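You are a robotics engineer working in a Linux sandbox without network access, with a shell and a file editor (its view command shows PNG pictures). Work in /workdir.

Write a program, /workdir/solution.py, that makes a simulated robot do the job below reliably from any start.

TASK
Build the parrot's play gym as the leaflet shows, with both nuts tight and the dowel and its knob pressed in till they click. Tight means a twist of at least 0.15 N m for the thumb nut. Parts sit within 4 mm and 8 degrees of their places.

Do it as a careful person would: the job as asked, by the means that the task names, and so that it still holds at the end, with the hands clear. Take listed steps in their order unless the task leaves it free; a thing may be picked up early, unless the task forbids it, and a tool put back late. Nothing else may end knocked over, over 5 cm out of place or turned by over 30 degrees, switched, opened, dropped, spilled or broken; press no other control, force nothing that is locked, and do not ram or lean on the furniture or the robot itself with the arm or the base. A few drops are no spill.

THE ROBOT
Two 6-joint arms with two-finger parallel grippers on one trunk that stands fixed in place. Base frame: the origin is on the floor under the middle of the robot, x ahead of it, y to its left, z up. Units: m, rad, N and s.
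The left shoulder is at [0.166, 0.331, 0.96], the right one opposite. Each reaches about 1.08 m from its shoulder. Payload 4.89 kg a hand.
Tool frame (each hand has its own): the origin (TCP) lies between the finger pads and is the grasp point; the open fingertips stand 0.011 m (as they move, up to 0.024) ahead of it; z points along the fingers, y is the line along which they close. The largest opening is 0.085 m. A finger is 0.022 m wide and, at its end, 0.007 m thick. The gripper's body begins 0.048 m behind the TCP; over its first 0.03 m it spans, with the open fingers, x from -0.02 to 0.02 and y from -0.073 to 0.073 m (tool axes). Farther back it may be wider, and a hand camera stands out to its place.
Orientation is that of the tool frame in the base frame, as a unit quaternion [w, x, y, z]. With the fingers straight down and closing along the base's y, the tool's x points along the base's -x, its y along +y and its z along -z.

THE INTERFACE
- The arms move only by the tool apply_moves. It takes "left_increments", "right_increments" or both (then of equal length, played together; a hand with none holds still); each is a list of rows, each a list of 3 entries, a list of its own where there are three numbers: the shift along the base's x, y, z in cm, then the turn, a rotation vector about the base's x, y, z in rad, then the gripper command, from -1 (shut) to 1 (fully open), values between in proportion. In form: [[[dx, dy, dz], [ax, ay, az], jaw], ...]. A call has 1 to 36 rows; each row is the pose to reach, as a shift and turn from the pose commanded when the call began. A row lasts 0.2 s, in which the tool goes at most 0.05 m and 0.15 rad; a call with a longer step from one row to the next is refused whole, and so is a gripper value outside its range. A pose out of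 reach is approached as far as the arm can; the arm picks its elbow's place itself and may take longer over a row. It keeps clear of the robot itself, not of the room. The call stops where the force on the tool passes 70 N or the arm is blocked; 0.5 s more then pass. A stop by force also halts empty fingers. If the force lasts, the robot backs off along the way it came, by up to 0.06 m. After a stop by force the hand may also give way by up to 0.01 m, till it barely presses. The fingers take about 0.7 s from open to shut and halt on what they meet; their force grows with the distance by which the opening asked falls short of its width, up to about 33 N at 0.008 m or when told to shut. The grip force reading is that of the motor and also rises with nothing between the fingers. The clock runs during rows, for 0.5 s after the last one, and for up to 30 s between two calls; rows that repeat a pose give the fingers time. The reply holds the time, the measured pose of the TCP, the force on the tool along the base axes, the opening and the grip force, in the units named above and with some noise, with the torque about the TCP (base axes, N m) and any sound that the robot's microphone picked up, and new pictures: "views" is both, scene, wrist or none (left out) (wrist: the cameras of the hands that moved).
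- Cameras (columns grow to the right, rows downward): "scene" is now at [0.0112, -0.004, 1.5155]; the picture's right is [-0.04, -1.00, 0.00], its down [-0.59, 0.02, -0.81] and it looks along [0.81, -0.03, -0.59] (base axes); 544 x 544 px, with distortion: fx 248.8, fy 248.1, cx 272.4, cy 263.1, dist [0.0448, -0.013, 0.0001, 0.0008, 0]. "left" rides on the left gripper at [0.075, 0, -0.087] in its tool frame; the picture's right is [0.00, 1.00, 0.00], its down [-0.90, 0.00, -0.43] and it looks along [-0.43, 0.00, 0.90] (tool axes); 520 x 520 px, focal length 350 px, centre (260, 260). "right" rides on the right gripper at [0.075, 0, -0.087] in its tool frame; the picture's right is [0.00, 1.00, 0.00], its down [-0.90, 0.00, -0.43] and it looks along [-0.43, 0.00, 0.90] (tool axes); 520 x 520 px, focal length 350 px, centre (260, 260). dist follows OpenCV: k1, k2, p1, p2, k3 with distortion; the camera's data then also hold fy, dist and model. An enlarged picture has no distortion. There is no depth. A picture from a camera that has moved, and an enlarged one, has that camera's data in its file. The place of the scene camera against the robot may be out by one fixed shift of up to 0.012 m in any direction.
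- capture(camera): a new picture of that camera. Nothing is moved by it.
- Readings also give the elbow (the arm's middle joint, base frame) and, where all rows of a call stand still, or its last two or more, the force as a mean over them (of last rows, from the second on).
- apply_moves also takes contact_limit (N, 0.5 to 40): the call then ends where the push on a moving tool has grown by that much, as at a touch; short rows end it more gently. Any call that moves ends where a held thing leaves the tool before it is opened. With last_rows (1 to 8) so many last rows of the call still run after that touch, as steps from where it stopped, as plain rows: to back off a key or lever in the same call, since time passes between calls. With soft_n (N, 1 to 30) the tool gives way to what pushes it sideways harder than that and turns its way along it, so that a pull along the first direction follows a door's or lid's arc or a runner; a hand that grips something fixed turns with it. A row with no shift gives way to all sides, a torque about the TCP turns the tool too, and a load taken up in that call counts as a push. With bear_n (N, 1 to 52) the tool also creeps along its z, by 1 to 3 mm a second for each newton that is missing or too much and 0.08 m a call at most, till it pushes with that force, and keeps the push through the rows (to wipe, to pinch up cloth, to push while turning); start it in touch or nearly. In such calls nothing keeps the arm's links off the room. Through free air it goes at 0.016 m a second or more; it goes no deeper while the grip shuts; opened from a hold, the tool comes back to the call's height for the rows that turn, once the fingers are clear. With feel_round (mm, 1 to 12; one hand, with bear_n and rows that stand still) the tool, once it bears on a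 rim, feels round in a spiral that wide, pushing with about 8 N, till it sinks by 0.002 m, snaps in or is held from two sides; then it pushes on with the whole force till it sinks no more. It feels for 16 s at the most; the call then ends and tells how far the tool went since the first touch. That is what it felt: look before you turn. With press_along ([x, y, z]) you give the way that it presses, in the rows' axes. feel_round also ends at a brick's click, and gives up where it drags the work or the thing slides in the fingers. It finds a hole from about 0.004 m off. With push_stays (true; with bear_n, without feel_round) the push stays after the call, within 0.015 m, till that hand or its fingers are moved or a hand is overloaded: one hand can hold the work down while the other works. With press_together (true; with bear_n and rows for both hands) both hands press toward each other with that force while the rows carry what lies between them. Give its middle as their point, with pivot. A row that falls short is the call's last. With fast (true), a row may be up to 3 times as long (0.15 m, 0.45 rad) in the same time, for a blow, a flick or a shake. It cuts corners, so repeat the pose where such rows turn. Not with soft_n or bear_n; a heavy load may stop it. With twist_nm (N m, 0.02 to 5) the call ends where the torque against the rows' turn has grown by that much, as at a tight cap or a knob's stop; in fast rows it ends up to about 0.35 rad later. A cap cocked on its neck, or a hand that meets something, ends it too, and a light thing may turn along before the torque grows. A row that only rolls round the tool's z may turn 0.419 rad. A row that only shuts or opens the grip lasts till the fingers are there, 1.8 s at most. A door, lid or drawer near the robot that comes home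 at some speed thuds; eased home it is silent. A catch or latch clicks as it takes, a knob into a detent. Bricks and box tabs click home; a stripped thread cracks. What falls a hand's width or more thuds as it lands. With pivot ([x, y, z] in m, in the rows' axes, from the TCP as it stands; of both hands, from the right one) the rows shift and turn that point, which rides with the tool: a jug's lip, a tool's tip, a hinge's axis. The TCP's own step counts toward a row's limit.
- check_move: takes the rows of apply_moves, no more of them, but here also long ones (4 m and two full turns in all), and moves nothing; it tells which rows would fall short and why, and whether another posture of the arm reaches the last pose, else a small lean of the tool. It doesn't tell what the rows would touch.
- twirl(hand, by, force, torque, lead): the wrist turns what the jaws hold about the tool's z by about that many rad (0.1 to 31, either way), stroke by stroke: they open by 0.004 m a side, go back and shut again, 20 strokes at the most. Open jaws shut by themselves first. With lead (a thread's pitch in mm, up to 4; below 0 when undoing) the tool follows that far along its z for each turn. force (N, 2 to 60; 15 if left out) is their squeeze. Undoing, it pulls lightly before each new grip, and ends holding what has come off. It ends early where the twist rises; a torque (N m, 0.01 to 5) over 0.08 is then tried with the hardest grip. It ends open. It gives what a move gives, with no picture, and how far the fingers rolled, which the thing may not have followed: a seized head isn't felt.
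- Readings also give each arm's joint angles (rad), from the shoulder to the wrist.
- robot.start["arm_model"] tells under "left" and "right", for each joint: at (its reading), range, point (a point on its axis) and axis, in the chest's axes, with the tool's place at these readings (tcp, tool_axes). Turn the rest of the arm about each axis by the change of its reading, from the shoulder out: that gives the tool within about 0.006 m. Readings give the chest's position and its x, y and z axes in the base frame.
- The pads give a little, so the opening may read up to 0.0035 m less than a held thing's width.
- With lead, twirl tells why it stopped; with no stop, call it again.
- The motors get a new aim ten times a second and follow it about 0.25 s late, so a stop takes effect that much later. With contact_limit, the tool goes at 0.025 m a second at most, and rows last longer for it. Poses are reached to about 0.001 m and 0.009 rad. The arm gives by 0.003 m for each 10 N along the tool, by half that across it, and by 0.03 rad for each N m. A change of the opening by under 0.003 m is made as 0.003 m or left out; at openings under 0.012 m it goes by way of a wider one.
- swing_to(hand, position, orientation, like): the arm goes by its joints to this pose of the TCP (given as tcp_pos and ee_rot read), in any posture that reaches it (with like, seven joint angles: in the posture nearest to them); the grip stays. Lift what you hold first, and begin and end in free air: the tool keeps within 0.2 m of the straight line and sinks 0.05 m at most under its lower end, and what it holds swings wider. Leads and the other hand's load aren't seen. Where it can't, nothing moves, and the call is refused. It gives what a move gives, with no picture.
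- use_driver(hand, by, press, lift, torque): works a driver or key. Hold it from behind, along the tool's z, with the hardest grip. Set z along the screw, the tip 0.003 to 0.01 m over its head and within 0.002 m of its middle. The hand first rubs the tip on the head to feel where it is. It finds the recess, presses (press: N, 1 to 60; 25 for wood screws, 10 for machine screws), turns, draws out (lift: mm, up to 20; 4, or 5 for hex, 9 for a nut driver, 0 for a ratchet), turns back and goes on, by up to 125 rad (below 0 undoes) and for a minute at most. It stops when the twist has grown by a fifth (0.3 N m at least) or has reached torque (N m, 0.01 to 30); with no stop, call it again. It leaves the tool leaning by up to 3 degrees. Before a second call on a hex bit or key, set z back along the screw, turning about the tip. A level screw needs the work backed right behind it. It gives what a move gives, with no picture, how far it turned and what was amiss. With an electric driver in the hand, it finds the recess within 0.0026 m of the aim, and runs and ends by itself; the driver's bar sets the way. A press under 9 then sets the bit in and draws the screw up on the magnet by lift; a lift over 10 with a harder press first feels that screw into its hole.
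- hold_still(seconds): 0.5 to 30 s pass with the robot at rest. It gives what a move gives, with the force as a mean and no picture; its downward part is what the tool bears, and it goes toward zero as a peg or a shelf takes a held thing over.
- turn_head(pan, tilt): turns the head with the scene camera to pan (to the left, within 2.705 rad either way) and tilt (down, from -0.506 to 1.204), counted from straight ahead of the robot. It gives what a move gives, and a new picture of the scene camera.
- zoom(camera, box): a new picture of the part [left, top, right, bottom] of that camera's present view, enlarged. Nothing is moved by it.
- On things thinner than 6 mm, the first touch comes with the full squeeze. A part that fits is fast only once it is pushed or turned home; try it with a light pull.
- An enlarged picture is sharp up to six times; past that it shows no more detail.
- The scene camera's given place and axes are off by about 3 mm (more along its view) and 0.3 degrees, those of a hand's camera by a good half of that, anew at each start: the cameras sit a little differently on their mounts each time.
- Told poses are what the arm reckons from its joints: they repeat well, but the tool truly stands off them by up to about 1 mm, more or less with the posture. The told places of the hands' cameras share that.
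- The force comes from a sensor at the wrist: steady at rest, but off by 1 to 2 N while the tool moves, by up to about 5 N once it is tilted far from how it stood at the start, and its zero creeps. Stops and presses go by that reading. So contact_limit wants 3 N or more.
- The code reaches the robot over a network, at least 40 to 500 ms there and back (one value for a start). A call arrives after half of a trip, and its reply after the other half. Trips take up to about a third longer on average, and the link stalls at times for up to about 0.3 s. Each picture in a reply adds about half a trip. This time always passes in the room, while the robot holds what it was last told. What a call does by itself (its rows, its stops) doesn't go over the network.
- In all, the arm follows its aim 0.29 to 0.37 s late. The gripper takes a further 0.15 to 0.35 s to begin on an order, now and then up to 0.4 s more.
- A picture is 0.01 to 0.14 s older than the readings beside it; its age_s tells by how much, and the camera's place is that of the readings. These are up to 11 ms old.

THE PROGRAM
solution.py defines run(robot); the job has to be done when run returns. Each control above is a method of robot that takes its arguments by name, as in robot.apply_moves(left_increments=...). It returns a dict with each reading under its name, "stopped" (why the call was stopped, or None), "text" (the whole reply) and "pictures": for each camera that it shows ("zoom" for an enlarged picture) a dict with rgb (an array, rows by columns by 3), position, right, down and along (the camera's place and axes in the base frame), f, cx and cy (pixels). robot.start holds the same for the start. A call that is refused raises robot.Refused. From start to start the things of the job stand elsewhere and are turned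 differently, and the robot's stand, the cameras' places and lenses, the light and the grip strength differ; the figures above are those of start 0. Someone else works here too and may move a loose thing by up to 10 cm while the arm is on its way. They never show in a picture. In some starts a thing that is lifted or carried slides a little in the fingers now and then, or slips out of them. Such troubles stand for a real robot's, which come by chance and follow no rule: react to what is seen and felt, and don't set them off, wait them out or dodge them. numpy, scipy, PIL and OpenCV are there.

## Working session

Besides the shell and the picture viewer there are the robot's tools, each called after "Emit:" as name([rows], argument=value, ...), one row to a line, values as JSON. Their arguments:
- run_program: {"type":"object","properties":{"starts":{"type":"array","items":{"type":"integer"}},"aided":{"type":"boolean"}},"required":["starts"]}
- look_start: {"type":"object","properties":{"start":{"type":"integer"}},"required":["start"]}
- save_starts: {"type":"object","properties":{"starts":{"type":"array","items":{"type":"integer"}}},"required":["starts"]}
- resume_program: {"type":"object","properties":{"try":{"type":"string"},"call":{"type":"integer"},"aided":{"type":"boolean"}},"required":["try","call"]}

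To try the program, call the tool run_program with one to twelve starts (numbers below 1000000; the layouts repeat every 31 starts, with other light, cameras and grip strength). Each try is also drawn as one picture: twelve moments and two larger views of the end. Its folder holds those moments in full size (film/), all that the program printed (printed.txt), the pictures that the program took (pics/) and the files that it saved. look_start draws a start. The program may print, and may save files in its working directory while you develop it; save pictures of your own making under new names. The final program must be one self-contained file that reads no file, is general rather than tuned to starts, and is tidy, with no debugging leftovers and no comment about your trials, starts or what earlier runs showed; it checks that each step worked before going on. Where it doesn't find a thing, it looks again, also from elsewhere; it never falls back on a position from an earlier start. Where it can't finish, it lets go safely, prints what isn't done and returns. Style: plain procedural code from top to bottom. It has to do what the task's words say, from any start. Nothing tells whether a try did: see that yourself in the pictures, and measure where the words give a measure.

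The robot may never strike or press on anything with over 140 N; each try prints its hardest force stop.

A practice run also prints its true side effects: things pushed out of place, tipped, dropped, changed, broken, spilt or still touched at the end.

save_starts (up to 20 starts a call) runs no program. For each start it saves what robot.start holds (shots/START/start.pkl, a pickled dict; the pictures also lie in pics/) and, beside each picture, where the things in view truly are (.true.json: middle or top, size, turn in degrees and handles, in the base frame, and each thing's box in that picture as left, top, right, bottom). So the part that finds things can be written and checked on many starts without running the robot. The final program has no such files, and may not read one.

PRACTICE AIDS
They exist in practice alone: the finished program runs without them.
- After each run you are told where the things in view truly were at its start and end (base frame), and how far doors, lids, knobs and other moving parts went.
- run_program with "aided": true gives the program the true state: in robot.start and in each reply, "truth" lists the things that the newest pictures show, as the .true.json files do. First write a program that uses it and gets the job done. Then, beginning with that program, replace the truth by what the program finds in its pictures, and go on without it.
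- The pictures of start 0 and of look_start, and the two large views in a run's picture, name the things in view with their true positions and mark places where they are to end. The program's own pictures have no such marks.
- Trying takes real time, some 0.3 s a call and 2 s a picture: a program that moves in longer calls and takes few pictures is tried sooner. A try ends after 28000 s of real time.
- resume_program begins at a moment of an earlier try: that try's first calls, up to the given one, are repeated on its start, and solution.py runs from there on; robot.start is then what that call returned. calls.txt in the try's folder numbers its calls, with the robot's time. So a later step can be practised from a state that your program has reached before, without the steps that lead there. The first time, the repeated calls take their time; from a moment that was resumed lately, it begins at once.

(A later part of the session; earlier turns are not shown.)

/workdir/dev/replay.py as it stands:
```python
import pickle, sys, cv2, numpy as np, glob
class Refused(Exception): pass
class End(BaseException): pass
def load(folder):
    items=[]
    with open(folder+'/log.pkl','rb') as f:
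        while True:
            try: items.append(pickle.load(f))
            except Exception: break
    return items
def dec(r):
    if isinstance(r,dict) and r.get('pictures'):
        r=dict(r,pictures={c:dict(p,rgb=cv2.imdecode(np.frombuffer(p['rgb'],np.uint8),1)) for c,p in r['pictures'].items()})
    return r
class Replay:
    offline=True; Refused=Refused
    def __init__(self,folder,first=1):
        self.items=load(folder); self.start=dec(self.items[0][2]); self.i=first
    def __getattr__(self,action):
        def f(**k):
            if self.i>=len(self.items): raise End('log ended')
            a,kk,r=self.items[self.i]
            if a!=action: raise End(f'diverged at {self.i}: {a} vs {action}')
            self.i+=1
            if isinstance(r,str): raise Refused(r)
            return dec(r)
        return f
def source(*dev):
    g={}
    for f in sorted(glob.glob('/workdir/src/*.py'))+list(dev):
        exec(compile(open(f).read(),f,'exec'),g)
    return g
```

```bash
cd /workdir && cat src/80_handling.py src/85_fitting.py src/90_job.py dev/trace.py dev/t_steps.py dev/rec.py dev/x.py dev/pic.py dev/build.py
```

```text
# ---------------------------------------------------------------- taking and placing

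def feel_along(hand, poses, limit):
    """Run through poses until the tool meets something; True if it did."""
    return play(hand, poses, contact_limit=limit) is not None


def take(name, plan):
    """Pick the part up; False if it has to be planned for anew."""
    hand, thing, source = plan["hand"], THINGS[name], plan["source"]
    JOB["jaw"][hand] = min(plan["width"] + source["gap"], JOB["jaw"][hand])
    travel(hand, plan["hover"])
    view = look(hand)
    if not sight(view, name):
        return find_again(view, name)
    change = thing["T"] @ inverse(source["T"])
    at, hover = change @ plan["take"], change @ plan["hover"]
    if gap_between(at, plan["take"]) > 0.04:
        if not in_reach(hand, at) or access(hand, dict(source, T=thing["T"]), at, plan["width"])[0] is None:
            return False
    JOB["jaw"][hand] = plan["width"] + source["gap"]
    glide(hand, line(tool(hand), hover) + [hover] * 2)
    if not feel_along(hand, line(hover, at, 0.005) + [at], 7):
        set_jaw(hand, 0.0)
    width = float(reading(hand, "opening"))
    if JOB["jaw"][hand] > 0 or not -0.004 < width - plan["width"] < source["gap"] - FINGER_GAP + 0.002:
        set_jaw(hand, plan["width"] + source["gap"])
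        go_straight(hand, hover)
        raise Mishap(f"the fingers did not get hold of the {name}")
    gripped = change @ (source["gripped"] if width < plan["width"] + 0.002 else source["T"])
    relabel = inverse(source["gripped"]) @ plan["take"] @ inverse(plan["leave"]) @ plan["target"]["T"]
    thing.update(hand=hand, on=None, width=width, in_hand=inverse(tool(hand)) @ gripped @ relabel)
    if feel_along(hand, line(at, shifted(at, Z * source["lift"]), 0.004), 18):
        raise Mishap(f"the {name} does not come up")
    return True


def find_again(view, name):
    """After a part was not where it had been: search for it, and return False to have it planned for anew."""
    thing = THINGS[name]
    if thing["on"] == "rack":
        locate_board("rack")
        if sight(look("scene", apply(thing["T"], thing["shape"]["cloud"]), 0.03), name):
            return False
    T, score = find_in(view, name)
    if score > 1.4 * FOUND:
        thing.update(T=T, on=None)
    elif not locate(name):
        raise Mishap(f"the {name} is nowhere to be seen")
    return False


def size_up(hand, name, built_in):
    """Measure the held part, and what it is to go onto, in one picture."""
    thing, view = THINGS[name], look(hand)
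    fit_in_hand(view, name)
    held = [(thing["shape"], thing["T"], MM)]
    if built_in and not fit_base(view, held):
        raise Mishap("the base is not where it was")
    for mate in thing["mates"] if built_in else ():
        fit_mate(view, mate, held)


def line_up(hand, name, goal, height, built_in):
    """Carry the part to a height over its goal, with a look on the way in case it has slid down."""
    thing = THINGS[name]
    travel(hand, drawn_in(hand, goal(height + SLIDE) @ inverse(thing["in_hand"])))
    size_up(hand, name, built_in)
    for _ in range(3):
        T = goal(height) @ inverse(thing["in_hand"])
        if not in_reach(hand, shifted(T, -0.003 * T[:3, 2])):
            raise Mishap(f"the {name} has shifted too far in the fingers")
        over = shifted(T, Z * max(0.0, tool(hand)[2, 3] - T[2, 3]) / 2)
        if feel_along(hand, line(tool(hand), over, 0.005) + line(over, T, 0.005) + [T], 6):
            go_straight(hand, shifted(tool(hand), Z * 0.015))
        size_up(hand, name, built_in)
        cloud = thing["shape"]["cloud"]
        if np.linalg.norm(apply(goal(height), cloud) - apply(thing["T"], cloud), axis=1).max() < 2 * MM:
            return
    raise Mishap(f"the {name} cannot be lined up")


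def lower(hand, name, goal, top, entry, limit):
    """Lower the part towards its goal until it meets something; returns how far it stays short."""
    thing, heights, height = THINGS[name], [top, top], top
    while height > -4 * MM:
        height -= 1.3 * MM if height < 6 * MM or -5 * MM < height - entry < 3 * MM else 3.5 * MM
        heights.append(height)
    feel_along(hand, [goal(height) @ inverse(thing["in_hand"]) for height in heights], limit)
    return thing["T"][2, 3] - goal(0.0)[2, 3]


def let_go(hand, name):
    """Open the fingers and draw the hand away from the part."""
    thing = THINGS[name]
    thing.update(hand=None, last=thing["T"])
    opening = thing["width"] + FINGER_GAP
    set_jaw(hand, opening)
    away = way_out(hand, name, thing["T"], tool(hand), opening)[0]
    go_straight(hand, shifted(tool(hand), -0.05 * tool(hand)[:3, 2]) if away is None else away, 0.012)


def lay_down(hand, name, T):
    """Put the part down at a resting pose."""
    thing = THINGS[name]

    def goal(height):
        return shifted(T, Z * height)

    line_up(hand, name, goal, HOVER, False)
    lower(hand, name, goal, HOVER, 0.0, 3.5)
    let_go(hand, name)
    thing["T"] = T


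# ---------------------------------------------------------------- building in

def short_of_seat(name):
    return THINGS[name]["T"][2, 3] - seat_pose(name)[2, 3]


def bear_down(hand, force, **options):
    """Push straight down with this force."""
    play(hand, [JOB["aim"][hand]] * 7, bear_n=force, press_along=[0, 0, -1], **options)


def ease_off(hand):
    """Take the push off again: the arm's aim has crept on beyond the tool while it pushed."""
    for _ in range(5):
        push = reading(hand, "wrist_force")[2] - JOB["free force"][hand]
        if push > 14:
            bear_down(hand, 6)
        elif push > 2:
            play(hand, [shifted(JOB["aim"][hand], Z * push * 0.5 * MM)] * 2)
    JOB["aim"][hand] = tool(hand)


def press_home(hand, forces):
    """Push down ever harder until a click is heard."""
    for force in forces:
        if not JOB["clicked"]:
            bear_down(hand, force)
    ease_off(hand)


def press_top(name):
    """Press on the part's top with the shut fingertips, held as upright as the reach allows."""
    thing, others = THINGS[name], solids([name])
    top = apply(thing["T"], thing["shape"]["high"] * Z)
    ways = [(hand, pointing(top, yaw, pitch) @ pose(-Z * reach_of_tips(0.0)))
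            for hand in HANDS for yaw in range(-180, 180, 15) for pitch in range(0, 35, 4)]
    for hand, T in sorted(ways, key=lambda way: pose_costs(*way, 0.02) + 40 * way[1][2, 2]):
        if pose_costs(hand, T, 0.02) < np.inf and hand_room(hand, shifted(T, -0.012 * Z), 0.0, others, 0.004) >= 0.004:
            set_jaw(hand, 0.0)
            travel(hand, shifted(T, 0.02 * Z))
            feel_along(hand, line(tool(hand), shifted(T, -0.01 * Z), 0.002), 5)
            press_home(hand, (25, 40, 52))
            go_straight(hand, shifted(T, 0.02 * Z))
            return


def swing_limits(hand, name, T, opening):
    """How far (rad) the tool can swing about the nut's axis from the pose T, clockwise and back."""
    others, axis, limits = solids([name]), seat_pose(name)[:3, 3], []
    for way in (-1, 1):
        angle = 0.0
        while angle < 2.0:
            U = turned(T, way * (angle + 0.06) * Z, axis)
            if posture(hand, U)["stretch"] > MAX_STRETCH - 0.008 or hand_room(hand, U, opening, others, 2 * MM) < LEAST_ROOM:
                break
            angle += 0.06
        limits.append(way * angle)
    return limits


def arc(T, axis, start, end, step=0.12):
    return [turned(T, angle * Z, axis) for angle in np.linspace(start, end, int(abs(end - start) / step) + 2)[1:]]


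def tighten(hand, name):
    """Run the held nut down its stud, stroke by stroke, until it bears a twist."""
    thing, opening = THINGS[name], THINGS[name]["width"] + FINGER_GAP
    axis, T = seat_pose(name)[:3, 3], tool(hand)
    grip = shifted(T, -Z * max(0.0, short_of_seat(name) - 2 * MM))
    end, start = swing_limits(hand, name, grip, opening)
    angle, turns, slack = 0.0, 0.0, reading(hand, "wrist_torque")[2]
    while turns < 10 and start - end > 0.3:
        stopped = play(hand, arc(T, axis, angle, end), twist_nm=NUT_TWIST)
        reached = turn_between(T, tool(hand))[2]
        turns += (angle - reached) / (2 * np.pi)
        if stopped:
            play(hand, arc(T, axis, reached, reached - 0.1, 0.03) + [turned(T, (reached - 0.1) * Z, axis)] * 2)
            if reading(hand, "wrist_torque")[2] - slack > NUT_TWIST - 0.02:
                play(hand, [turned(T, (reached - 0.07) * Z, axis)])
                return
        thing["hand"] = None
        set_jaw(hand, opening)
        T, angle = grip, start
        glide(hand, arc(T, axis, reached, start))
        slack = reading(hand, "wrist_torque")[2]
        set_jaw(hand, 0.0)
        thing.update(hand=hand, in_hand=inverse(tool(hand)) @ seat_pose(name, max(0.0, 0.006 - turns * MM)))
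        check_hold(hand)
    raise Mishap(f"the {name} does not get tight")


def work_in(hand, name):
    """Lower the lined-up part to its seat, feeling for the way in if it is held up; False if it stays out."""
    thing = THINGS[name]
    enough = thing["stop"] + 1.5 * MM
    lower(hand, name, functools.partial(seat_pose, name), thing["entry"] + HOVER, thing["entry"], 5)
    if short_of_seat(name) > enough:
        bear_down(hand, 10)
    if short_of_seat(name) > enough:
        bear_down(hand, 12, feel_round=4)
    ease_off(hand)
    return short_of_seat(name) < max(enough, thing["entry"] - 5 * MM)


def insert(hand, name):
    """Bring the held part to its seat and make it fast; True if it is seen to be home."""
    thing, goal = THINGS[name], functools.partial(seat_pose, name)
    JOB["clicked"] = False
    line_up(hand, name, goal, thing["entry"] + HOVER, True)
    if not work_in(hand, name):
        raise Mishap(f"the {name} does not go in")
    if thing["kind"] == "nut":
        tighten(hand, name)
    if thing["kind"] == "dowel":
        press_home(hand, (18, 30, 42, 52))
    thing["T"] = seat_pose(name, max(0.0, short_of_seat(name)))
    let_go(hand, name)
    if thing["kind"] in ("dowel", "knob") and not JOB["clicked"]:
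        press_top(name)
        hand = next(hand for hand in HANDS if gap_between(tool(hand), PARKED[hand]) > 0.5)
    return inspect(look(hand), name)


# ---------------------------------------------------------------- the job

def advance(name):
    """Bring the part one stage nearer to its seat; True once it is there."""
    thing = THINGS[name]
    if thing["hand"] is None:
        if thing["T"] is None and not locate(name):
            raise Mishap(f"the {name} is nowhere to be seen")
        plan = plan_move(name)
        if plan is None:
            raise Mishap(f"there is no grip that brings the {name} to its place")
        if not take(name, plan):
            return False
        if not plan["final"]:
            lay_down(plan["hand"], name, plan["target"]["T"])
            return False
    return insert(thing["hand"], name)


def build_in(name):
    """Keep at a part until it is built in; False if mishaps keep that from it."""
    mishaps = 0
    for _ in range(10):
        try:
            if advance(name):
                THINGS[name]["done"] = True
                return True
        except Mishap as mishap:
            print(mishap)
            mishaps += 1
            if mishaps > 3:
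                break
            hand = THINGS[name]["hand"]
            if hand:
                go_straight(hand, shifted(tool(hand), Z * max(0.0, THINGS[name]["entry"] + HOVER - short_of_seat(name))))
    return False


def run(robot):
    set_up(robot)
    survey()
    for name, *_ in leaflet_steps():
        build_in(name)
import json as _js
_CFG = _js.load(open("/workdir/dev/cfg.json")) if "_CFG" not in globals() else _CFG
_LOG = None
def _say(*a):
    global _LOG
    line = "[%d %.0fs] " % (JOB["robot"].n + JOB.get("n0", 0), JOB["reading"]["time_s"]) + " ".join(str(x) for x in a)
    if type(JOB["robot"]._r).__name__ == "Replay":
        print(line); return
    if _LOG is None: _LOG = open("trace.txt", "w")
    _LOG.write(line + "\n"); _LOG.flush()
def _d(A, B):
    """B against A: shift mm, turn deg"""
    return "d(%.1f %.1f %.1f | %.1f %.1f %.1f)" % (*((B[:3, 3] - A[:3, 3]) * 1000), *np.degrees(turn_between(A, B)))
def _desc(hand, T):
    f = T[:3, 2]
    return "t%.0f a%.0f %s s%.3f" % (np.degrees(np.arccos(min(1, -f[2]))), np.degrees(np.arctan2(f[1], f[0])), 'over' if T[2, 0] > 0.05 else 'undr', posture(hand, T)['stretch'])
def _wrap(name, after, before=None):
    if name not in globals(): return
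    f = globals()[name]
    def g(*a, **k):
        s = before(*a, **k) if before else None
        try:
            r = f(*a, **k)
        except Mishap as e:
            if not getattr(e, "told", False):
                e.told = True; _say("MISHAP in", name, e)
            raise
        if after: after(r, s, *a, **k)
        return r
    globals()[name] = g
def _save(tag):
    if type(JOB["robot"]._r).__name__ == "Replay": return
    _os.makedirs("ck", exist_ok=True)
    _pk.dump((THINGS, {k: v for k, v in JOB.items() if k not in ("robot", "reading")}, JOB["robot"].n), open("ck/%d.pkl" % (JOB["robot"].n + JOB.get("n0", 0)), "wb"))
    _say("== checkpoint", tag)
def _plan(p, s, name, *a, **k):
    _say("plan", name, None if p is None else "%s c%.1f %s -> %s %s grip %s (%.0fs)" % (p["hand"], p["cost"], _desc(p["hand"], p["take"]), _desc(p["hand"], p["leave"]), "" if p["final"] else "STAGE" + _p(p["target"]["T"]), ((inverse(p["target"]["T"]) @ p["leave"])[:3, 3] * 1000).round(), _tm.process_time() - s))
_wrap("plan_move", _plan, lambda *a, **k: _tm.process_time())
_wrap("sight", lambda r, s, view, name: _say(" sight", name, r, _d(s, THINGS[name]["T"]), _true(name)), lambda view, name: THINGS[name]["T"])
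_NM = {'base': 'play gym base', 'post': 'perch post', 'perch': 'long perch', 'side': 'ladder side', 'cup': 'feed cup', 'nut': 'thumb nut'}
def _true(name):
    """believed less true (aided tries)"""
    t = THINGS[name]
    if not JOB.get("truth") or t["T"] is None: return ""
    c = [u for u in JOB["truth"] if u["name"] == _NM.get(t["kind"]) or (t["kind"] not in _NM and (t["colour"] in u["name"] or t["kind"] in ("dowel", "knob")) and (t["kind"] in u["name"] or t["kind"] == "hexagon"))]
    if not c: return "true?"
    m = apply(t["T"], t["shape"]["middle"])
    u = min(c, key=lambda u: np.linalg.norm(m - u["centre"]))
    return "ERR(%.1f %.1f %.1f t%s)" % (*((m - u["centre"]) * 1000), u["tilt"])
_wrap("fit_in_hand", lambda r, s, view, name: _say(" in hand", " ".join("%.2f" % f[0] for f in JOB["fits"]), _d(s, THINGS[name]["T"]), _true(name), "ALT " + _d(s, JOB["fits"][2][1]) if len(JOB["fits"]) > 2 and JOB["fits"][2][0] > r + 0.08 else ""), lambda view, name: view["tool"] @ THINGS[name]["in_hand"])
_wrap("fit_base", lambda r, s, *a: (not r or gap_between(s, THINGS["base"]["T"]) > 0.02) and _say(" base", r, _d(s, THINGS["base"]["T"]), _true("base")), lambda *a: THINGS["base"]["T"])
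_wrap("fit_mate", lambda r, s, view, name, *a: gap_between(s, THINGS[name]["T"]) > 0.07 and _say(" mate", name, _d(s, THINGS[name]["T"]), "lean %.2f" % lean(THINGS[name]["T"])), lambda view, name, *a: THINGS[name]["T"])
def _force(hand): return "F%s T%s o%.1f" % (reading(hand, "wrist_force").round(1), reading(hand, "wrist_torque").round(2), reading(hand, "opening") * 1000)
_wrap("lower", lambda r, s, hand, name, *a: _say(" lower short %.1f" % (r * 1000), "dF", (reading(hand, "wrist_force") - s).round(1), "stopped" if JOB["reading"]["stopped"] else "-"), lambda hand, *a: reading(hand, "wrist_force"))
_wrap("take", lambda r, s, name, plan: _say(" take", r, _force(plan["hand"])))
def _insp(r, s, view, name):
    T, sc = max(JOB["fits"], key=lambda f: f[1] + 0.05 * (f is JOB["fits"][0]))
    _say(" inspect", r, "%.2f (rival %.2f)" % (sc, max([0] + [f[1] for f in JOB["fits"] if abs(f[0][2, 3] - T[2, 3]) > 0.002])), _d(seat_pose(name), T), _true(name))
_wrap("inspect", _insp)
_wrap("bear_down", lambda r, s, hand, force, *a, **k: _say(" bear", force, k, _d(s, tool(hand)), _force(hand), "short %.1f" % (1000 * short_of_seat(held_by(hand))) if held_by(hand) else ""), lambda hand, *a, **k: tool(hand))
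_wrap("tighten", lambda r, s, hand, name: _say(" tight after %d calls" % (JOB["robot"].n - s), _force(hand), "short %.1f" % (1000 * short_of_seat(name))), lambda *a: JOB["robot"].n)
_wrap("locate", lambda r, s, name, *a: _say(" locate", name, r, _p(THINGS[name]["T"])))
_wrap("locate_board", lambda r, s, name: _say(" locate board", name, _p(THINGS[name]["T"])))
_wrap("build_in", None, lambda name: _save(name))
for _n in ("advance", "travel", "glide", "play", "insert", "lay_down", "line_up"): _wrap(_n, None)
_call0 = call
def call(action, **k):
    r = _call0(action, **k)
    if r.get("truth"): JOB["truth"] = r["truth"]["things"] if isinstance(r["truth"], dict) else r["truth"]
    extra = [l for l in r.get("text", "").split("\n") if not l.startswith(("left_", "right_", "time_s", "chest", "head pan", "taken", "left joints", "right joints", "truth")) and "as much as was asked" not in l and l != r.get("stopped")]
    if extra and action not in ("capture", "zoom", "turn_head"): _say("  text:", " / ".join(extra)[:300])
    if r.get("stopped") and "asked" not in r["stopped"]: _say("  STOP", r["stopped"])
    return r
def _begin(robot):
    """Set up, from a checkpoint if the config names one; True if resumed."""
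    robot = _Rec(robot)
    if not _CFG.get("load"):
        _set_up0(robot); return False
    things, job, n = _pk.load(open(_CFG["load"], "rb"))
    THINGS.clear(); THINGS.update(things); JOB.clear(); JOB.update(job)
    for t in THINGS.values():
        if t["kind"] in shapes(): t["shape"] = shapes()[t["kind"]]
    JOB.setdefault("clicked", False); JOB.setdefault("free force", {})
    for name, kind_name, colour, seat, mates, entry in leaflet_steps():
        THINGS[name].update(seat=pose((seat + BASE_TOP * Z) * MM), mates=mates, entry=entry * MM, stop=STOPS.get(kind_name, 0) * MM)
    JOB.update(robot=robot, n0=n + job.get("n0", 0), reading=robot.start)
    if "left_tcp_pos" not in robot.start: call("hold_still", seconds=0.5)
    return True
_set_up0 = set_up
def run(robot):
    try:
        if not _begin(robot): survey()
        for name, *_ in leaflet_steps():
            if name == _CFG.get("until"): _save(name); break
            if not THINGS[name]["done"] and name not in _CFG.get("skip", []) and not build_in(name):
                _say("GAVE UP", name); _save(name); print("gave up", name); break
    except Exception:
        print(_tb.format_exc()[-400:])
import pickle as _pk, time as _tm, traceback as _tb, os as _os
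np.set_printoptions(precision=4, suppress=True, linewidth=170)
class _Rec:
    """Records every call so that a try can be replayed offline."""
    def __init__(self, robot):
        self._r = robot; self.start = robot.start; self.Refused = robot.Refused; self.n = 0
        self._f = None if type(robot).__name__ == "Replay" else open("log.pkl", "wb")
        self._put(("start", {}, robot.start))
    def _put(self, item):
        if self._f:
            a, k, r = item
            if isinstance(r, dict) and r.get("pictures"):
                r = dict(r, pictures={c: dict(p, rgb=cv2.imencode(".png", p["rgb"])[1].tobytes()) for c, p in r["pictures"].items()})
            _pk.dump((a, k, r), self._f); self._f.flush()
    def __getattr__(self, action):
        def f(**k):
            try:
                r = getattr(self._r, action)(**k)
            except self.Refused as e:
                self._put((action, k, "REFUSED " + str(e))); raise
            self.n += 1
            self._put((action, k, r)); return r
        return f
def _p(T):
    return "None" if T is None else "(%.1f %.1f %.1f y%.1f l%.1f)" % (*(T[:3, 3] * 1000), heading(T), lean(T))
import sys; sys.path.insert(0,'dev')
from replay import *
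def env(ck,*dev):
    g={'_CFG':{}}
    for f in sorted(glob.glob('/workdir/src/*.py'))+['dev/rec.py','dev/trace.py',*dev]: exec(compile(open(f).read(),f,'exec'),g)
    things,job,n=pickle.load(open(ck,'rb'))
    folder=ck.split('/ck/')[0]; it=load(folder)
    for t in things.values():
        if t['kind'] in g['shapes'](): t['shape']=g['shapes']()[t['kind']]
    g['THINGS'].update(things); g['JOB'].update(job)
    g['JOB']['reading']=next(r for a,k,r in it[n::-1] if isinstance(r,dict) and 'left_tcp_pos' in r)
    g['JOB']['robot']=g['_Rec'](Replay(folder,n+1)); g['JOB']['n0']=job.get('n0',0)+n
    g['it']=it
    return g
def overlay(g,view,items,box=None,k=3,others=()):
    im=cv2.resize(view['rgb'][...,::-1].copy(),None,fx=k,fy=k,interpolation=cv2.INTER_CUBIC)
    for (shape,T),col in zip(items,[(255,0,255),(0,255,255),(255,255,0),(0,0,255)]*5):
        for p in g['outline'](shape,T,view,others)['pixels']: cv2.circle(im,tuple(np.round((p*k+(k-1)/2)*16).astype(int)),14,col,-1,cv2.LINE_AA,4)
    if view['camera']!='scene': im=im[::-1,::-1]
    if box: x,y,w,h=box; im=im[y*k:(y+h)*k,x*k:(x+w)*k]
    return im.copy()
def view_of(g,n,n0=0):
    it=g['it']; i=n-n0
    g['JOB']['reading']=next(r for a,k,r in it[i::-1] if isinstance(r,dict) and 'left_tcp_pos' in r)
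    return g['as_view'](it[i][1]['camera'],list(dec(it[i][2])['pictures'].values())[0])
"""pic.py run cols size call... : montage of the pictures of these calls (numbers as in trace.txt), turned upright"""
import sys; sys.path.insert(0,'dev')
from replay import *
import re
run=glob.glob('runs/%s*'%sys.argv[1])[0] if not sys.argv[1].startswith('runs') else sys.argv[1]
cols,size=int(sys.argv[2]),int(sys.argv[3])
it=load(run); n0=int(re.match(r'\[(\d+)',open(run+'/trace.txt').read()).group(1))
first=next(i for i in (0,) ); n0=n0 if n0>60 or 'load' in open(run+'/trace.txt').read()[:0] else 0
if len(sys.argv)>4 and sys.argv[4].startswith('n0='): n0=int(sys.argv.pop(4)[3:])
ims=[]
for arg in sys.argv[4:]:
    n,*crop=arg.split(':'); a,k,r=it[int(n)-n0]
    c,p=list(dec(r)['pictures'].items())[0]; im=p['rgb'][...,::-1]
    if k.get('camera') in('left','right'): im=im[::-1,::-1]
    if crop:
        x,y,w=map(int,crop[0].split(',')); im=im[y:y+w,x:x+w]
    im=cv2.resize(im,(size,size),interpolation=cv2.INTER_AREA if size<im.shape[0] else cv2.INTER_CUBIC); cv2.putText(im,n,(3,14),0,0.5,(0,0,255),1); ims.append(im)
while len(ims)%cols: ims.append(ims[0]*0)
cv2.imwrite('dev/a.png',np.vstack([np.hstack(ims[i:i+cols]) for i in range(0,len(ims),cols)]))
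"""build.py [dev file ...] : writes solution.py from src/, with dev files appended."""
import glob, sys
text = "".join(open(f).read() for f in sorted(glob.glob('/workdir/src/*.py'))).rstrip() + "\n"
for f in sys.argv[1:]:
    text += "\n\n" + open(f).read()
open('/workdir/solution.py', 'w').write(text)
compile(text, 'solution.py', 'exec')
print(text.count("\n"), "lines")
```

```bash
cd /workdir && for s in 0 2; do echo "=== start $s"; cut -c1-220 runs/016_start$s/trace.txt | grep -v -e "take True" | awk '/checkpoint dowel/{f=1} f' ; done; cat runs/016_start0/printed.txt
```

```text
=== start 0
[174 397s] == checkpoint dowel
[174 397s] plan dowel left c3.4 t30 a-4 undr s0.599 -> t30 a-0 undr s0.662  grip [-10.   0.  39.] (2s)
[176 407s]  sight dowel True d(-0.5 0.2 0.0 | 0.0 0.0 0.0) true?
[181 419s]   text: heard: thud
[181 419s]   STOP stopped in row 9 (left hand): the held thing left the tool; the commanded pose is now the measured one
[181 419s] MISHAP in play the dowel has slipped out of the fingers
[185 423s]  locate dowel True (810.0 303.1 772.7 y177.6 l93.0)
[185 423s] plan dowel left c8.7 t16 a62 undr s0.650 -> t7 a-60 undr s0.670 STAGE(649.0 -105.0 751.7 y120.0 l93.0) grip [-22.   0.  18.] (2s)
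[187 436s]  sight dowel False d(0.0 0.0 0.0 | 0.0 0.0 0.0) true?
[191 442s]  locate dowel True (810.8 303.1 772.7 y177.6 l93.0)
[191 442s]  take False F[1.8 0.4 0. ] T[-0.02  0.22  0.01] o0.0
[191 442s] plan dowel left c8.7 t16 a62 undr s0.651 -> t7 a-60 undr s0.670 STAGE(649.0 -105.0 751.7 y120.0 l93.0) grip [-22.   0.  18.] (2s)
[193 455s]  sight dowel False d(0.0 0.0 0.0 | 0.0 0.0 0.0) true?
[197 461s]  locate dowel True (812.5 302.9 772.7 y177.7 l93.0)
[197 461s]  take False F[0.4 0.8 0.5] T[-0.08  0.05  0.01] o0.0
[197 461s] plan dowel left c8.6 t23 a178 over s0.796 -> t70 a30 undr s0.711  grip [-19. -11.  36.] (4s)
[199 475s]  sight dowel False d(0.0 0.0 0.0 | 0.0 0.0 0.0) true?
[203 481s]  locate dowel True (812.3 302.9 772.7 y177.7 l93.0)
[203 481s]  take False F[1.  0.3 0.3] T[0.01 0.13 0.01] o0.0
[203 481s] plan dowel left c8.6 t23 a178 over s0.795 -> t70 a30 undr s0.711  grip [-19. -11.  36.] (4s)
[205 496s]  sight dowel False d(0.0 0.0 0.0 | 0.0 0.0 0.0) true?
[209 501s]  locate dowel True (813.0 303.0 772.7 y177.6 l93.0)
[209 501s]  take False F[ 1.2 -0.1  0. ] T[0.03 0.12 0.02] o0.0
[209 501s] plan dowel left c8.6 t23 a178 over s0.796 -> t70 a30 undr s0.711  grip [-19. -11.  36.] (4s)
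[211 516s]  sight dowel False d(0.0 0.0 0.0 | 0.0 0.0 0.0) true?
[215 522s]  locate dowel True (793.5 304.5 772.7 y177.4 l93.0)
[215 522s]  take False F[ 0.1  0.6 -0.2] T[-0.07 -0.01  0.01] o0.0
[215 522s] plan dowel left c8.2 t23 a177 over s0.776 -> t70 a30 undr s0.711  grip [-19. -11.  36.] (4s)
[217 537s]  sight dowel False d(0.0 0.0 0.0 | 0.0 0.0 0.0) true?
[221 543s]  locate dowel True (813.0 302.9 772.7 y177.6 l93.0)
[221 543s]  take False F[0.6 0.4 1. ] T[-0.04  0.04  0.02] o0.0
[221 543s] plan dowel left c8.6 t23 a178 over s0.796 -> t70 a30 undr s0.711  grip [-19. -11.  36.] (4s)
[223 558s]  sight dowel False d(0.0 0.0 0.0 | 0.0 0.0 0.0) true?
[227 565s]  locate dowel True (811.8 303.0 772.7 y177.6 l93.0)
[227 565s]  take False F[0.8 0.1 0.8] T[ 0.    0.08 -0.01] o0.0
[227 565s] plan dowel left c8.7 t23 a178 over s0.795 -> t70 a30 undr s0.711  grip [-19. -11.  36.] (4s)
[229 580s]  sight dowel False d(0.0 0.0 0.0 | 0.0 0.0 0.0) true?
[233 586s]  locate dowel True (812.2 303.0 772.7 y177.6 l93.0)
[233 586s]  take False F[1.2 0.1 0.4] T[0.03 0.16 0.  ] o0.0
[233 586s] plan dowel left c8.6 t23 a178 over s0.795 -> t70 a30 undr s0.711  grip [-19. -11.  36.] (4s)
[235 600s]  sight dowel False d(0.0 0.0 0.0 | 0.0 0.0 0.0) true?
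[239 606s]  locate dowel True (812.4 302.9 772.7 y177.7 l93.0)
[239 606s]  take False F[0.1 0.8 0.4] T[-0.08 -0.04  0.  ] o0.0
[239 606s] GAVE UP dowel
[239 606s] == checkpoint dowel
=== start 2
[160 412s] == checkpoint dowel
[160 412s] plan dowel left c3.3 t30 a-8 undr s0.668 -> t30 a-7 undr s0.700  grip [-10.   0.  39.] (1s)
[162 422s]  sight dowel True d(0.3 -0.2 0.0 | 0.0 0.0 0.0) true?
[168 437s]  in hand 0.84 0.83 0.90 d(0.6 0.2 0.0 | -0.0 -0.0 0.0) true? 
[168 437s]  base True d(1.5 -0.1 0.0 | 0.0 0.0 -0.1) ERR(1.3 0.3 -0.3 t0)
[170 441s]  in hand 0.80 0.75 0.86 d(0.3 -0.0 0.0 | -0.0 -0.0 0.0) true? 
[170 441s]  base True d(-0.1 -0.2 0.0 | 0.0 0.0 -0.3) ERR(1.2 0.1 -0.3 t0)
[171 446s]  lower short 6.2 dF [ 0.4 -0.3 -4. ] stopped
[172 448s]   text: heard: snap
[172 448s]  bear 18 {} d(-0.5 -0.1 -7.1 | -0.1 -0.6 0.1) F[-2.7  2.  14.3] T[ 0.11  0.14 -0.01] o10.0 short -0.8
[173 451s]  bear 6 {} d(0.1 0.0 0.0 | 0.1 0.1 0.0) F[-1.5  1.2  6.5] T[ 0.06  0.05 -0.03] o10.0 short -0.8
[178 458s]  base True d(0.7 -0.1 0.0 | 0.0 0.0 0.3) ERR(1.9 0.0 -0.3 t0)
[178 458s]  inspect True 0.83 (rival 0.78) d(-1.0 0.1 -1.0 | 0.3 0.7 -0.0) true?
[178 458s] == checkpoint blue block
[178 458s] plan blue block right c2.6 t30 a3 undr s0.552 -> t30 a83 undr s0.684  grip [ 0. -3. 29.] (1s)
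[181 469s]  sight blue block True d(0.9 -0.1 0.0 | 0.0 0.0 0.7) ERR(0.8 -0.1 -0.8 t0)
[187 483s]  in hand 0.93 0.93 d(-0.5 -0.2 -0.0 | -0.0 -0.0 -0.0) ERR(0.4 1.1 -1.1 t0) 
[187 483s]  base True d(-2.5 0.4 -0.0 | 0.0 0.0 0.1) ERR(-0.6 0.4 -0.3 t0)
[189 487s]  in hand 0.93 0.94 d(-0.0 -0.0 -0.0 | -0.0 -0.0 0.0) ERR(0.0 1.0 -0.1 t0) 
[191 499s]  lower short -0.6 dF [-0.5 -0.1 -0.2] stopped
[194 504s]  inspect True 0.99 (rival 0.36) d(0.4 0.3 -0.5 | -0.2 0.1 0.3) ERR(-0.3 -0.2 -0.3 t0)
[194 504s] == checkpoint orange wheel
[194 504s] plan orange wheel right c3.5 t30 a-2 undr s0.540 -> t30 a8 undr s0.632  grip [-4. -1. 29.] (4s)
[196 513s]  sight orange wheel True d(0.3 -0.1 0.0 | 0.0 0.0 0.0) ERR(0.4 0.3 -0.8 t0)
[202 527s]  in hand 0.93 0.93 d(-0.4 0.2 0.0 | 0.0 -0.0 0.0) ERR(0.5 0.2 -0.2 t0) 
[204 530s]  in hand 0.92 0.92 d(-0.2 0.0 0.0 | 0.0 -0.0 0.0) ERR(0.3 0.4 -0.4 t0) 
[204 530s]  mate dowel d(-0.1 0.2 -0.0 | -0.1 1.0 0.0) lean 1.02
[206 533s]  in hand 0.93 0.93 d(-0.2 -0.0 0.0 | 0.0 -0.0 0.0) ERR(0.2 0.3 -0.4 t0) 
[206 533s]  mate dowel d(-0.0 0.1 -0.0 | 0.2 -0.9 -0.0) lean 0.21
[208 536s]  in hand 0.92 0.92 d(-0.1 -0.0 0.0 | 0.0 -0.0 0.0) ERR(0.4 0.4 -0.6 t0) 
[210 548s]  lower short -0.8 dF [-0.2  0.2  0.2] stopped
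[213 552s]  inspect True 0.94 (rival 0.52) d(-0.0 0.3 0.1 | 0.1 -0.2 -0.0) ERR(-0.4 0.1 -0.3 t0)
[213 552s] == checkpoint purple hexagon
[213 552s] plan purple hexagon right c3.4 t30 a13 undr s0.374 -> t30 a-37 undr s0.693  grip [-3.  2. 30.] (1s)
[215 558s]  sight purple hexagon True d(0.6 0.2 0.0 | 0.0 0.0 -0.9) ERR(0.7 0.1 -0.8 t0)
[221 573s]  in hand 0.84 0.81 0.88 d(0.2 0.6 -0.0 | 0.0 0.0 -0.0) ERR(1.3 -1.3 -0.3 t0) 
[221 573s]  base True d(0.7 -0.4 0.0 | 0.0 0.0 -0.0) ERR(0.1 -0.4 -0.3 t0)
[223 577s]  in hand 0.90 0.87 d(0.1 0.1 -0.0 | 0.0 0.0 0.0) ERR(0.4 -1.1 -1.2 t0) 
[223 577s]  mate dowel d(0.0 0.0 0.0 | 2.3 2.7 0.0) lean 3.56
[225 580s]  in hand 0.92 0.92 d(0.1 0.1 -0.0 | 0.0 0.0 0.0) ERR(0.9 -1.0 -1.1 t0) 
[226 584s]  lower short 77.3 dF [-0.1 -0.4  1.7] stopped
[227 586s]  bear 10 {} d(0.2 0.2 0.0 | 0.1 -0.3 -0.1) F[-1.7 -1.2 10. ] T[ 0.02 -0.04  0.07] o34.5 short 77.4
[228 604s]   text: the right tool went since the first touch: [-0.0005, -0.0002, 0.0]
[228 604s]  bear 12 {'feel_round': 4} d(-0.5 -0.1 -0.1 | -0.3 0.2 0.1) F[-1.6 -1.2  7.4] T[ 0.09 -0.14  0.13] o34.5 short 77.3
[230 607s] MISHAP in insert the purple hexagon does not go in
[233 610s]  in hand 0.88 0.88 d(0.1 -0.0 -0.0 | 0.0 0.0 0.0) ERR(1.4 0.1 -0.7 t0) 
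[233 610s]  mate dowel d(0.0 -0.0 -0.0 | -2.0 -2.6 0.0) lean 0.25
[235 613s]  in hand 0.89 0.89 d(0.0 -0.0 -0.0 | 0.0 0.0 0.0) ERR(1.5 -1.3 -0.8 t0) 
[235 613s]  mate dowel d(0.0 -0.0 0.0 | 2.7 3.5 0.0) lean 4.24
[237 616s]  in hand 0.90 0.91 d(0.0 0.0 -0.0 | 0.0 0.0 -0.0) ERR(0.9 -0.1 -0.5 t0) 
[237 616s]  mate dowel d(0.1 0.1 -0.0 | -0.3 -0.5 -0.0) lean 3.61
[238 620s]  lower short 77.2 dF [ 0.5 -0.3  2. ] stopped
[239 623s]  bear 10 {} d(0.2 0.2 0.0 | 0.0 -0.3 0.0) F[-1.5 -0.9 10. ] T[-0.04 -0.03  0.07] o34.5 short 77.2
[240 640s]   text: the right tool went since the first touch: [-0.0009, -0.0004, 0.0]
[240 640s]  bear 12 {'feel_round': 4} d(-0.9 -0.3 0.0 | 0.2 -0.5 -0.5) F[ 0.3 -0.8  7.5] T[ 0.06 -0.1   0.09] o34.5 short 77.2
[242 643s] MISHAP in insert the purple hexagon does not go in
[245 646s]  in hand 0.88 0.88 d(0.0 -0.0 -0.0 | 0.0 0.0 0.0) ERR(1.0 -1.4 -1.0 t0) 
[245 646s]  mate dowel d(-0.0 -0.0 -0.0 | -2.3 -3.3 -0.0) lean 0.49
[247 650s]  in hand 0.92 0.92 d(-0.0 -0.1 -0.0 | 0.0 0.0 0.0) ERR(0.7 -0.5 -0.7 t0) 
[247 650s]  mate dowel d(0.0 0.0 0.0 | 2.7 3.5 0.0) lean 4.03
[249 653s]  in hand 0.93 0.92 d(0.0 0.0 -0.0 | 0.0 0.0 -0.0) ERR(1.3 -0.4 -0.5 t0) 
[249 653s]  mate dowel d(0.0 0.0 -0.0 | -0.3 -0.5 -0.0) lean 3.49
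[250 657s]  lower short 77.4 dF [0.5 0.3 1.5] stopped
[251 659s]  bear 10 {} d(0.3 0.2 -0.1 | 0.0 -0.4 -0.1) F[-0.6 -1.3 10. ] T[0.04 0.02 0.09] o34.5 short 77.3
[252 677s]   text: the right tool went since the first touch: [-0.0007, -0.0002, 0.0]
[252 677s]  bear 12 {'feel_round': 4} d(-0.7 -0.2 0.0 | -0.1 0.0 -0.1) F[ 0.  -1.1  8.1] T[ 0.03 -0.15  0.07] o34.5 short 77.3
[253 678s] MISHAP in insert the purple hexagon does not go in
[256 681s]  in hand 0.92 0.92 d(0.0 -0.1 -0.0 | 0.0 0.0 0.0) ERR(1.4 -0.4 -0.9 t0) 
[256 681s]  mate dowel d(-0.0 -0.0 -0.0 | -2.5 -3.0 0.0) lean 0.46
[258 685s]  in hand 0.91 0.91 d(-0.0 -0.0 -0.0 | 0.0 0.0 -0.0) ERR(1.3 -0.5 -1.2 t0) 
[258 685s]  mate dowel d(0.0 -0.0 0.0 | 2.7 3.5 0.0) lean 3.96
[260 688s]  in hand 0.92 0.91 d(-0.0 0.0 -0.0 | 0.0 0.0 -0.0) ERR(0.5 -0.8 -1.2 t0) 
[261 692s]  lower short 77.2 dF [-0.7 -0.2  0.2] stopped
[262 695s]  bear 10 {} d(0.1 0.2 0.0 | 0.1 -0.3 -0.2) F[-0.8 -1.8 10.9] T[ 0.02 -0.22  0.14] o34.5 short 77.2
[263 712s]   text: the right tool went since the first touch: [-0.0004, 0.0002, 0.0]
[263 712s]  bear 12 {'feel_round': 4} d(-0.4 0.3 0.0 | 0.1 -0.0 0.1) F[-0.3 -1.1  7.5] T[-0.09 -0.17  0.07] o34.5 short 77.2
[264 713s] MISHAP in insert the purple hexagon does not go in
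[264 713s] GAVE UP purple hexagon
[264 713s] == checkpoint purple hexagon
the dowel has slipped out of the fingers
gave up dowel
```

```bash
cd /workdir && python dev/pic.py runs/016_start2 3 520 221 223 225 233 235 237 && cp dev/a.png dev/b.png && python dev/pic.py runs/016_start0 3 520 176 183 184 185 187 199; ls runs/016_start0 runs/016_start0/film
```

```text
runs/016_start0:
calls.txt
ck
film
film.png
log.pkl
pics
printed.txt
solution.py
trace.txt

runs/016_start0/film:
00_0s.png
01_20s.png
02_50s.png
03_85s.png
04_119s.png
05_153s.png
06_197s.png
07_247s.png
08_310s.png
09_388s.png
10_485s.png
11_610s.png
```

View /workdir/dev/b.png

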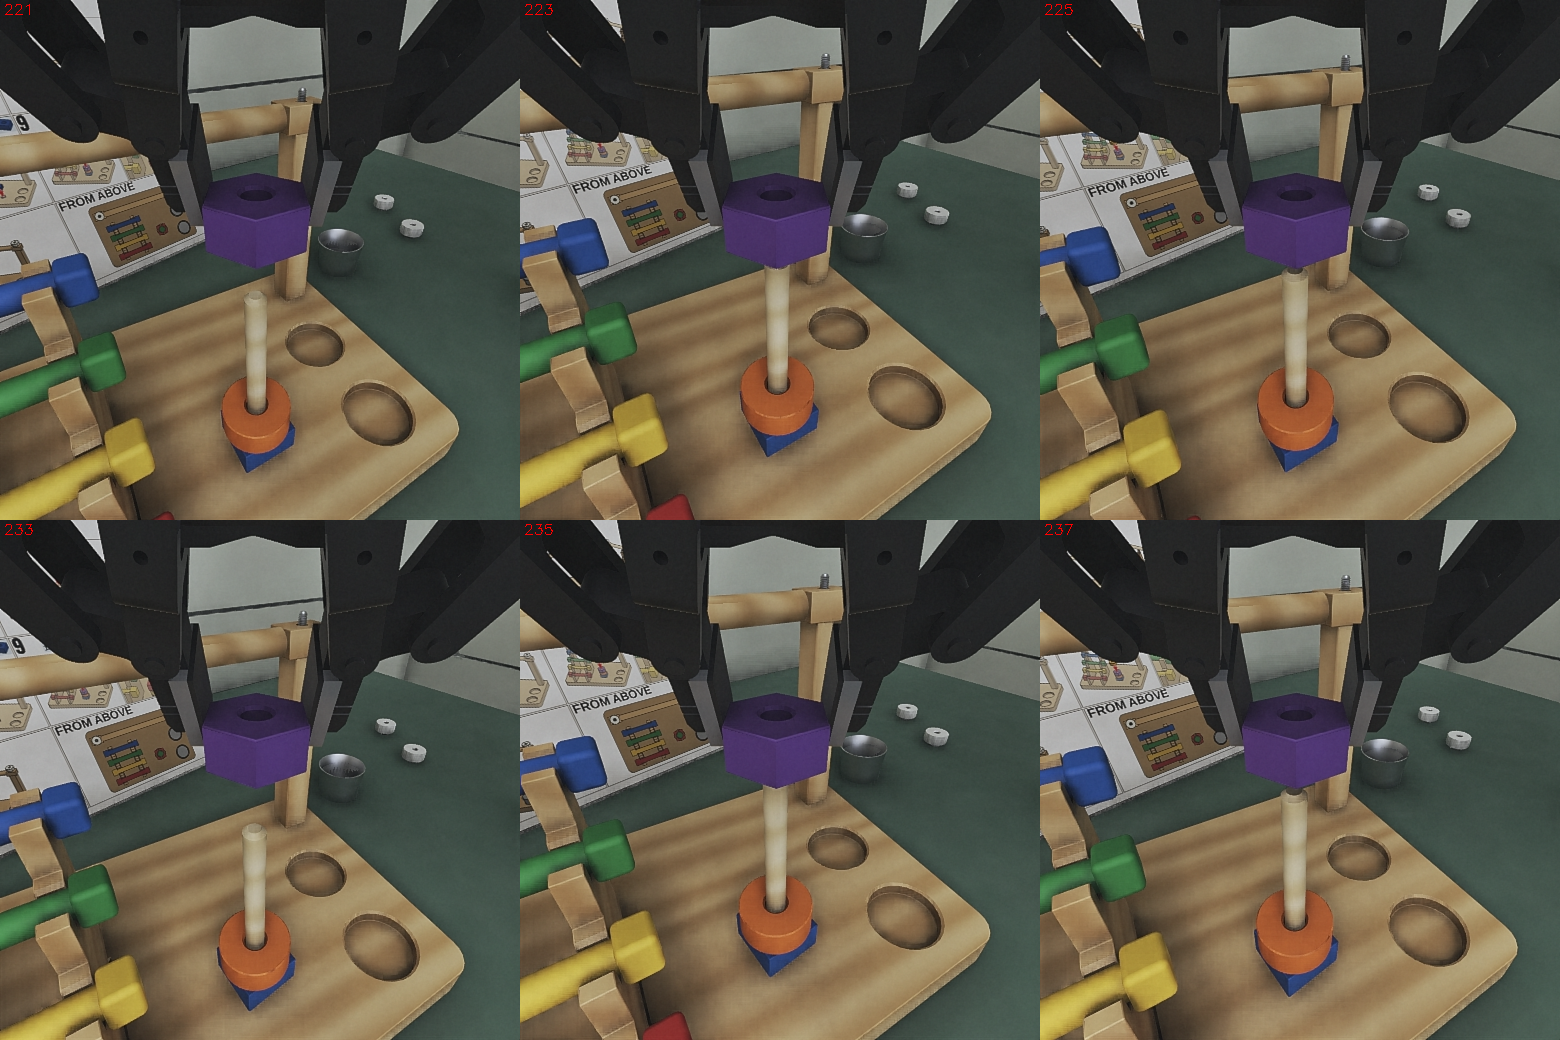

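View /workdir/dev/a.png

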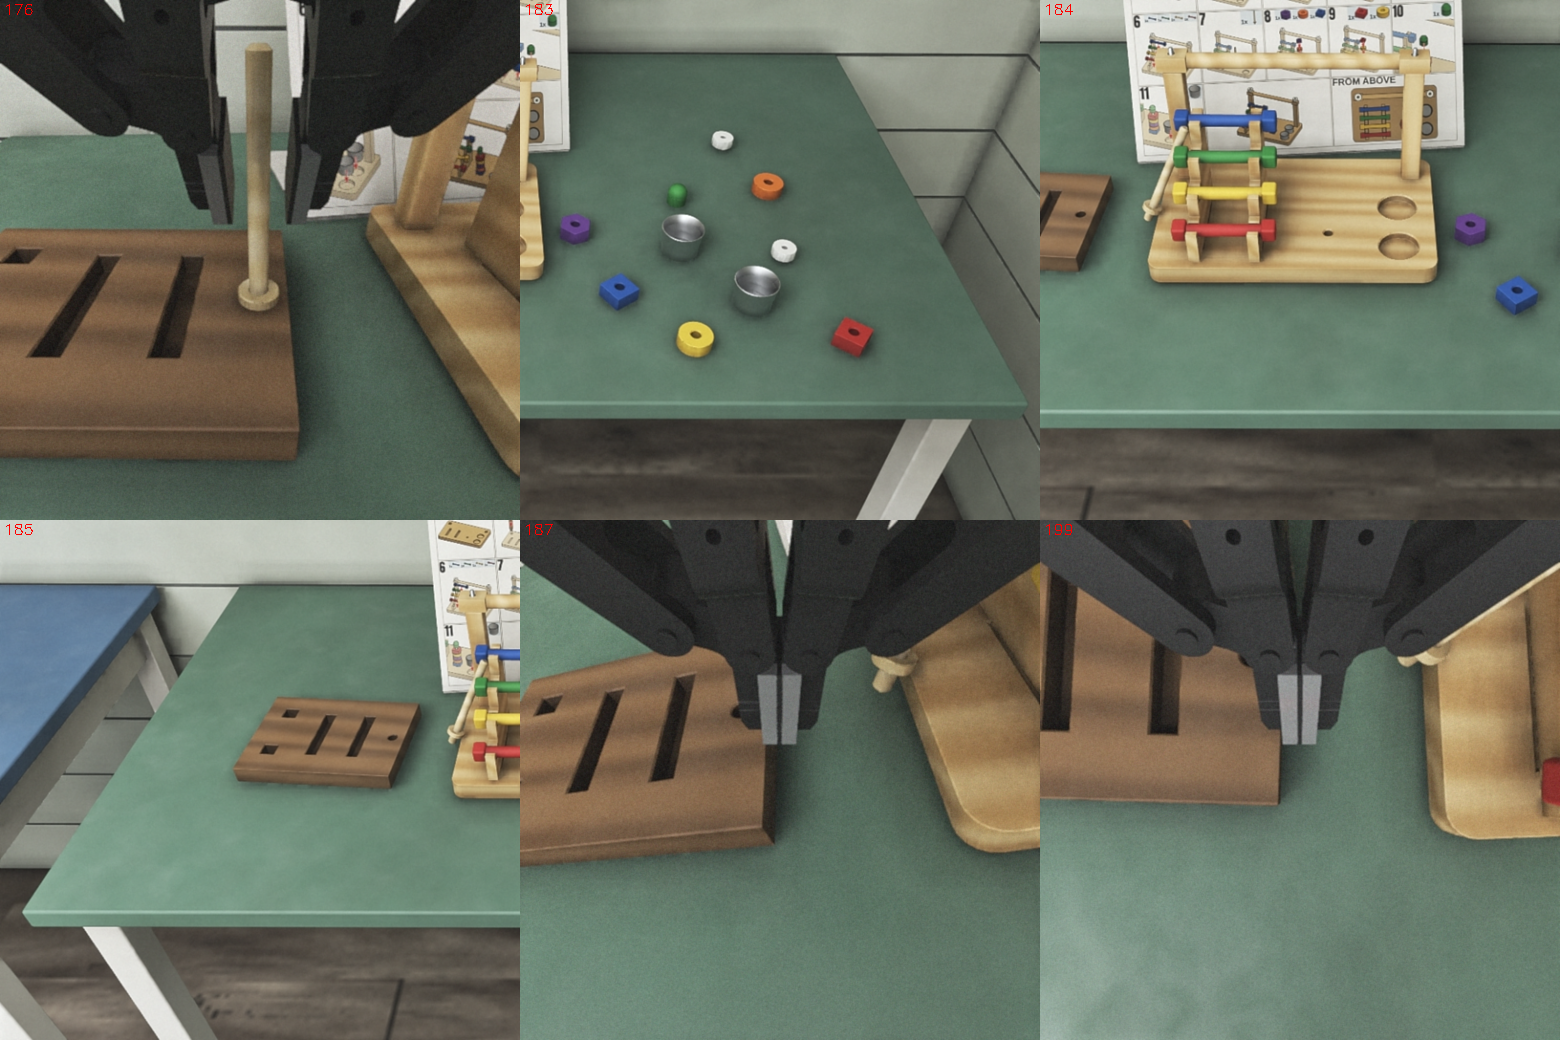

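```bash
cd /workdir && python dev/pic.py runs/016_start2 4 380 237:170,330,170 245:170,330,170 249:170,330,170 256:170,330,170 260:170,330,170 221:200,240,110 225:200,220,110 213 && cut -c1-220 runs/016_start1/trace.txt | grep -v -e "take True" | tail -30; nproc; free -g
```

```text
[87 193s] == checkpoint right ladder side
[87 193s] plan right ladder side left c1.1 t20 a1 undr s0.622 -> t20 a1 undr s0.624  grip [-22.   0.  59.] (1s)
[89 197s]  sight right ladder side True d(0.1 0.2 0.0 | 0.0 0.0 0.1) ERR(0.1 -0.6 -0.3 t0)
[95 210s]  in hand 0.93 0.93 d(0.2 0.0 -0.0 | -0.0 -0.0 0.0) ERR(-0.4 -0.8 -0.3 t0) 
[97 212s]  in hand 0.90 0.93 d(0.1 0.0 -0.0 | -0.0 -0.0 0.0) ERR(-0.3 -0.8 -0.2 t0) 
[98 216s]  lower short 9.4 dF [-1.1 -0.3  1. ] stopped
[99 218s]  bear 10 {} d(-1.8 -0.2 -1.8 | -0.1 -0.6 0.1) F[-5.9  1.3  9.2] T[-0.04 -0.15 -0.01] o12.1 short 7.8
[100 220s]   text: the left tool went since the first touch: [0.0013, 0.0001, -0.0092]
[100 220s]   STOP stopped in row 7 (left hand): it sank and bears again, or is held from two sides; the commanded pose is now the measured one
[100 220s]  bear 12 {'feel_round': 4} d(1.4 0.2 -9.4 | -0.1 1.6 -0.1) F[-0.7  0.5  1.4] T[-0.03 -0.11  0.  ] o12.1 short -2.2
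[103 224s]  inspect True 0.91 (rival 0.75) d(-0.0 -0.1 -1.4 | 0.0 -0.1 0.1) ERR(0.8 -0.6 0.7 t0)
[103 224s] == checkpoint red rung
[103 224s] plan red rung left c1.2 t0 a0 undr s0.552 -> t0 a0 undr s0.662  grip [ 0.  0. 17.] (0s)
[105 229s]  sight red rung True d(0.3 -0.3 0.0 | 0.0 0.0 0.2) ERR(-0.3 -0.5 0.2 t0)
[111 244s]  in hand 0.85 0.86 d(0.2 0.1 -0.0 | 0.0 -0.0 0.0) ERR(-0.5 -0.0 0.2 t0) 
[111 244s]  base True d(-1.2 0.6 0.0 | 0.0 0.0 0.0) ERR(-0.9 0.3 0.2 t0)
[113 246s]  in hand 0.86 0.88 d(0.0 -0.0 -0.0 | 0.0 -0.0 0.0) ERR(-0.2 -1.0 -0.5 t0) 
[114 251s]  lower short -1.3 dF [0.5 0.3 0.7] stopped
[117 254s]  inspect True 0.86 (rival 0.55) d(-0.3 -0.3 -1.4 | -0.0 -0.3 0.3) ERR(-0.6 -0.8 0.7 t2)
[117 254s] == checkpoint yellow rung
[117 254s] plan yellow rung None
[117 254s] MISHAP in advance there is no grip that brings the yellow rung to its place
[117 254s] plan yellow rung None
[117 254s] MISHAP in advance there is no grip that brings the yellow rung to its place
[117 254s] plan yellow rung None
[117 254s] MISHAP in advance there is no grip that brings the yellow rung to its place
[117 254s] plan yellow rung None
[117 254s] MISHAP in advance there is no grip that brings the yellow rung to its place
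[117 254s] GAVE UP yellow rung
[117 254s] == checkpoint yellow rung
2
               total        used        free      shared  buff/cache   available
Mem:               3           0           3           0           0           3
Swap:              0           0           0
```

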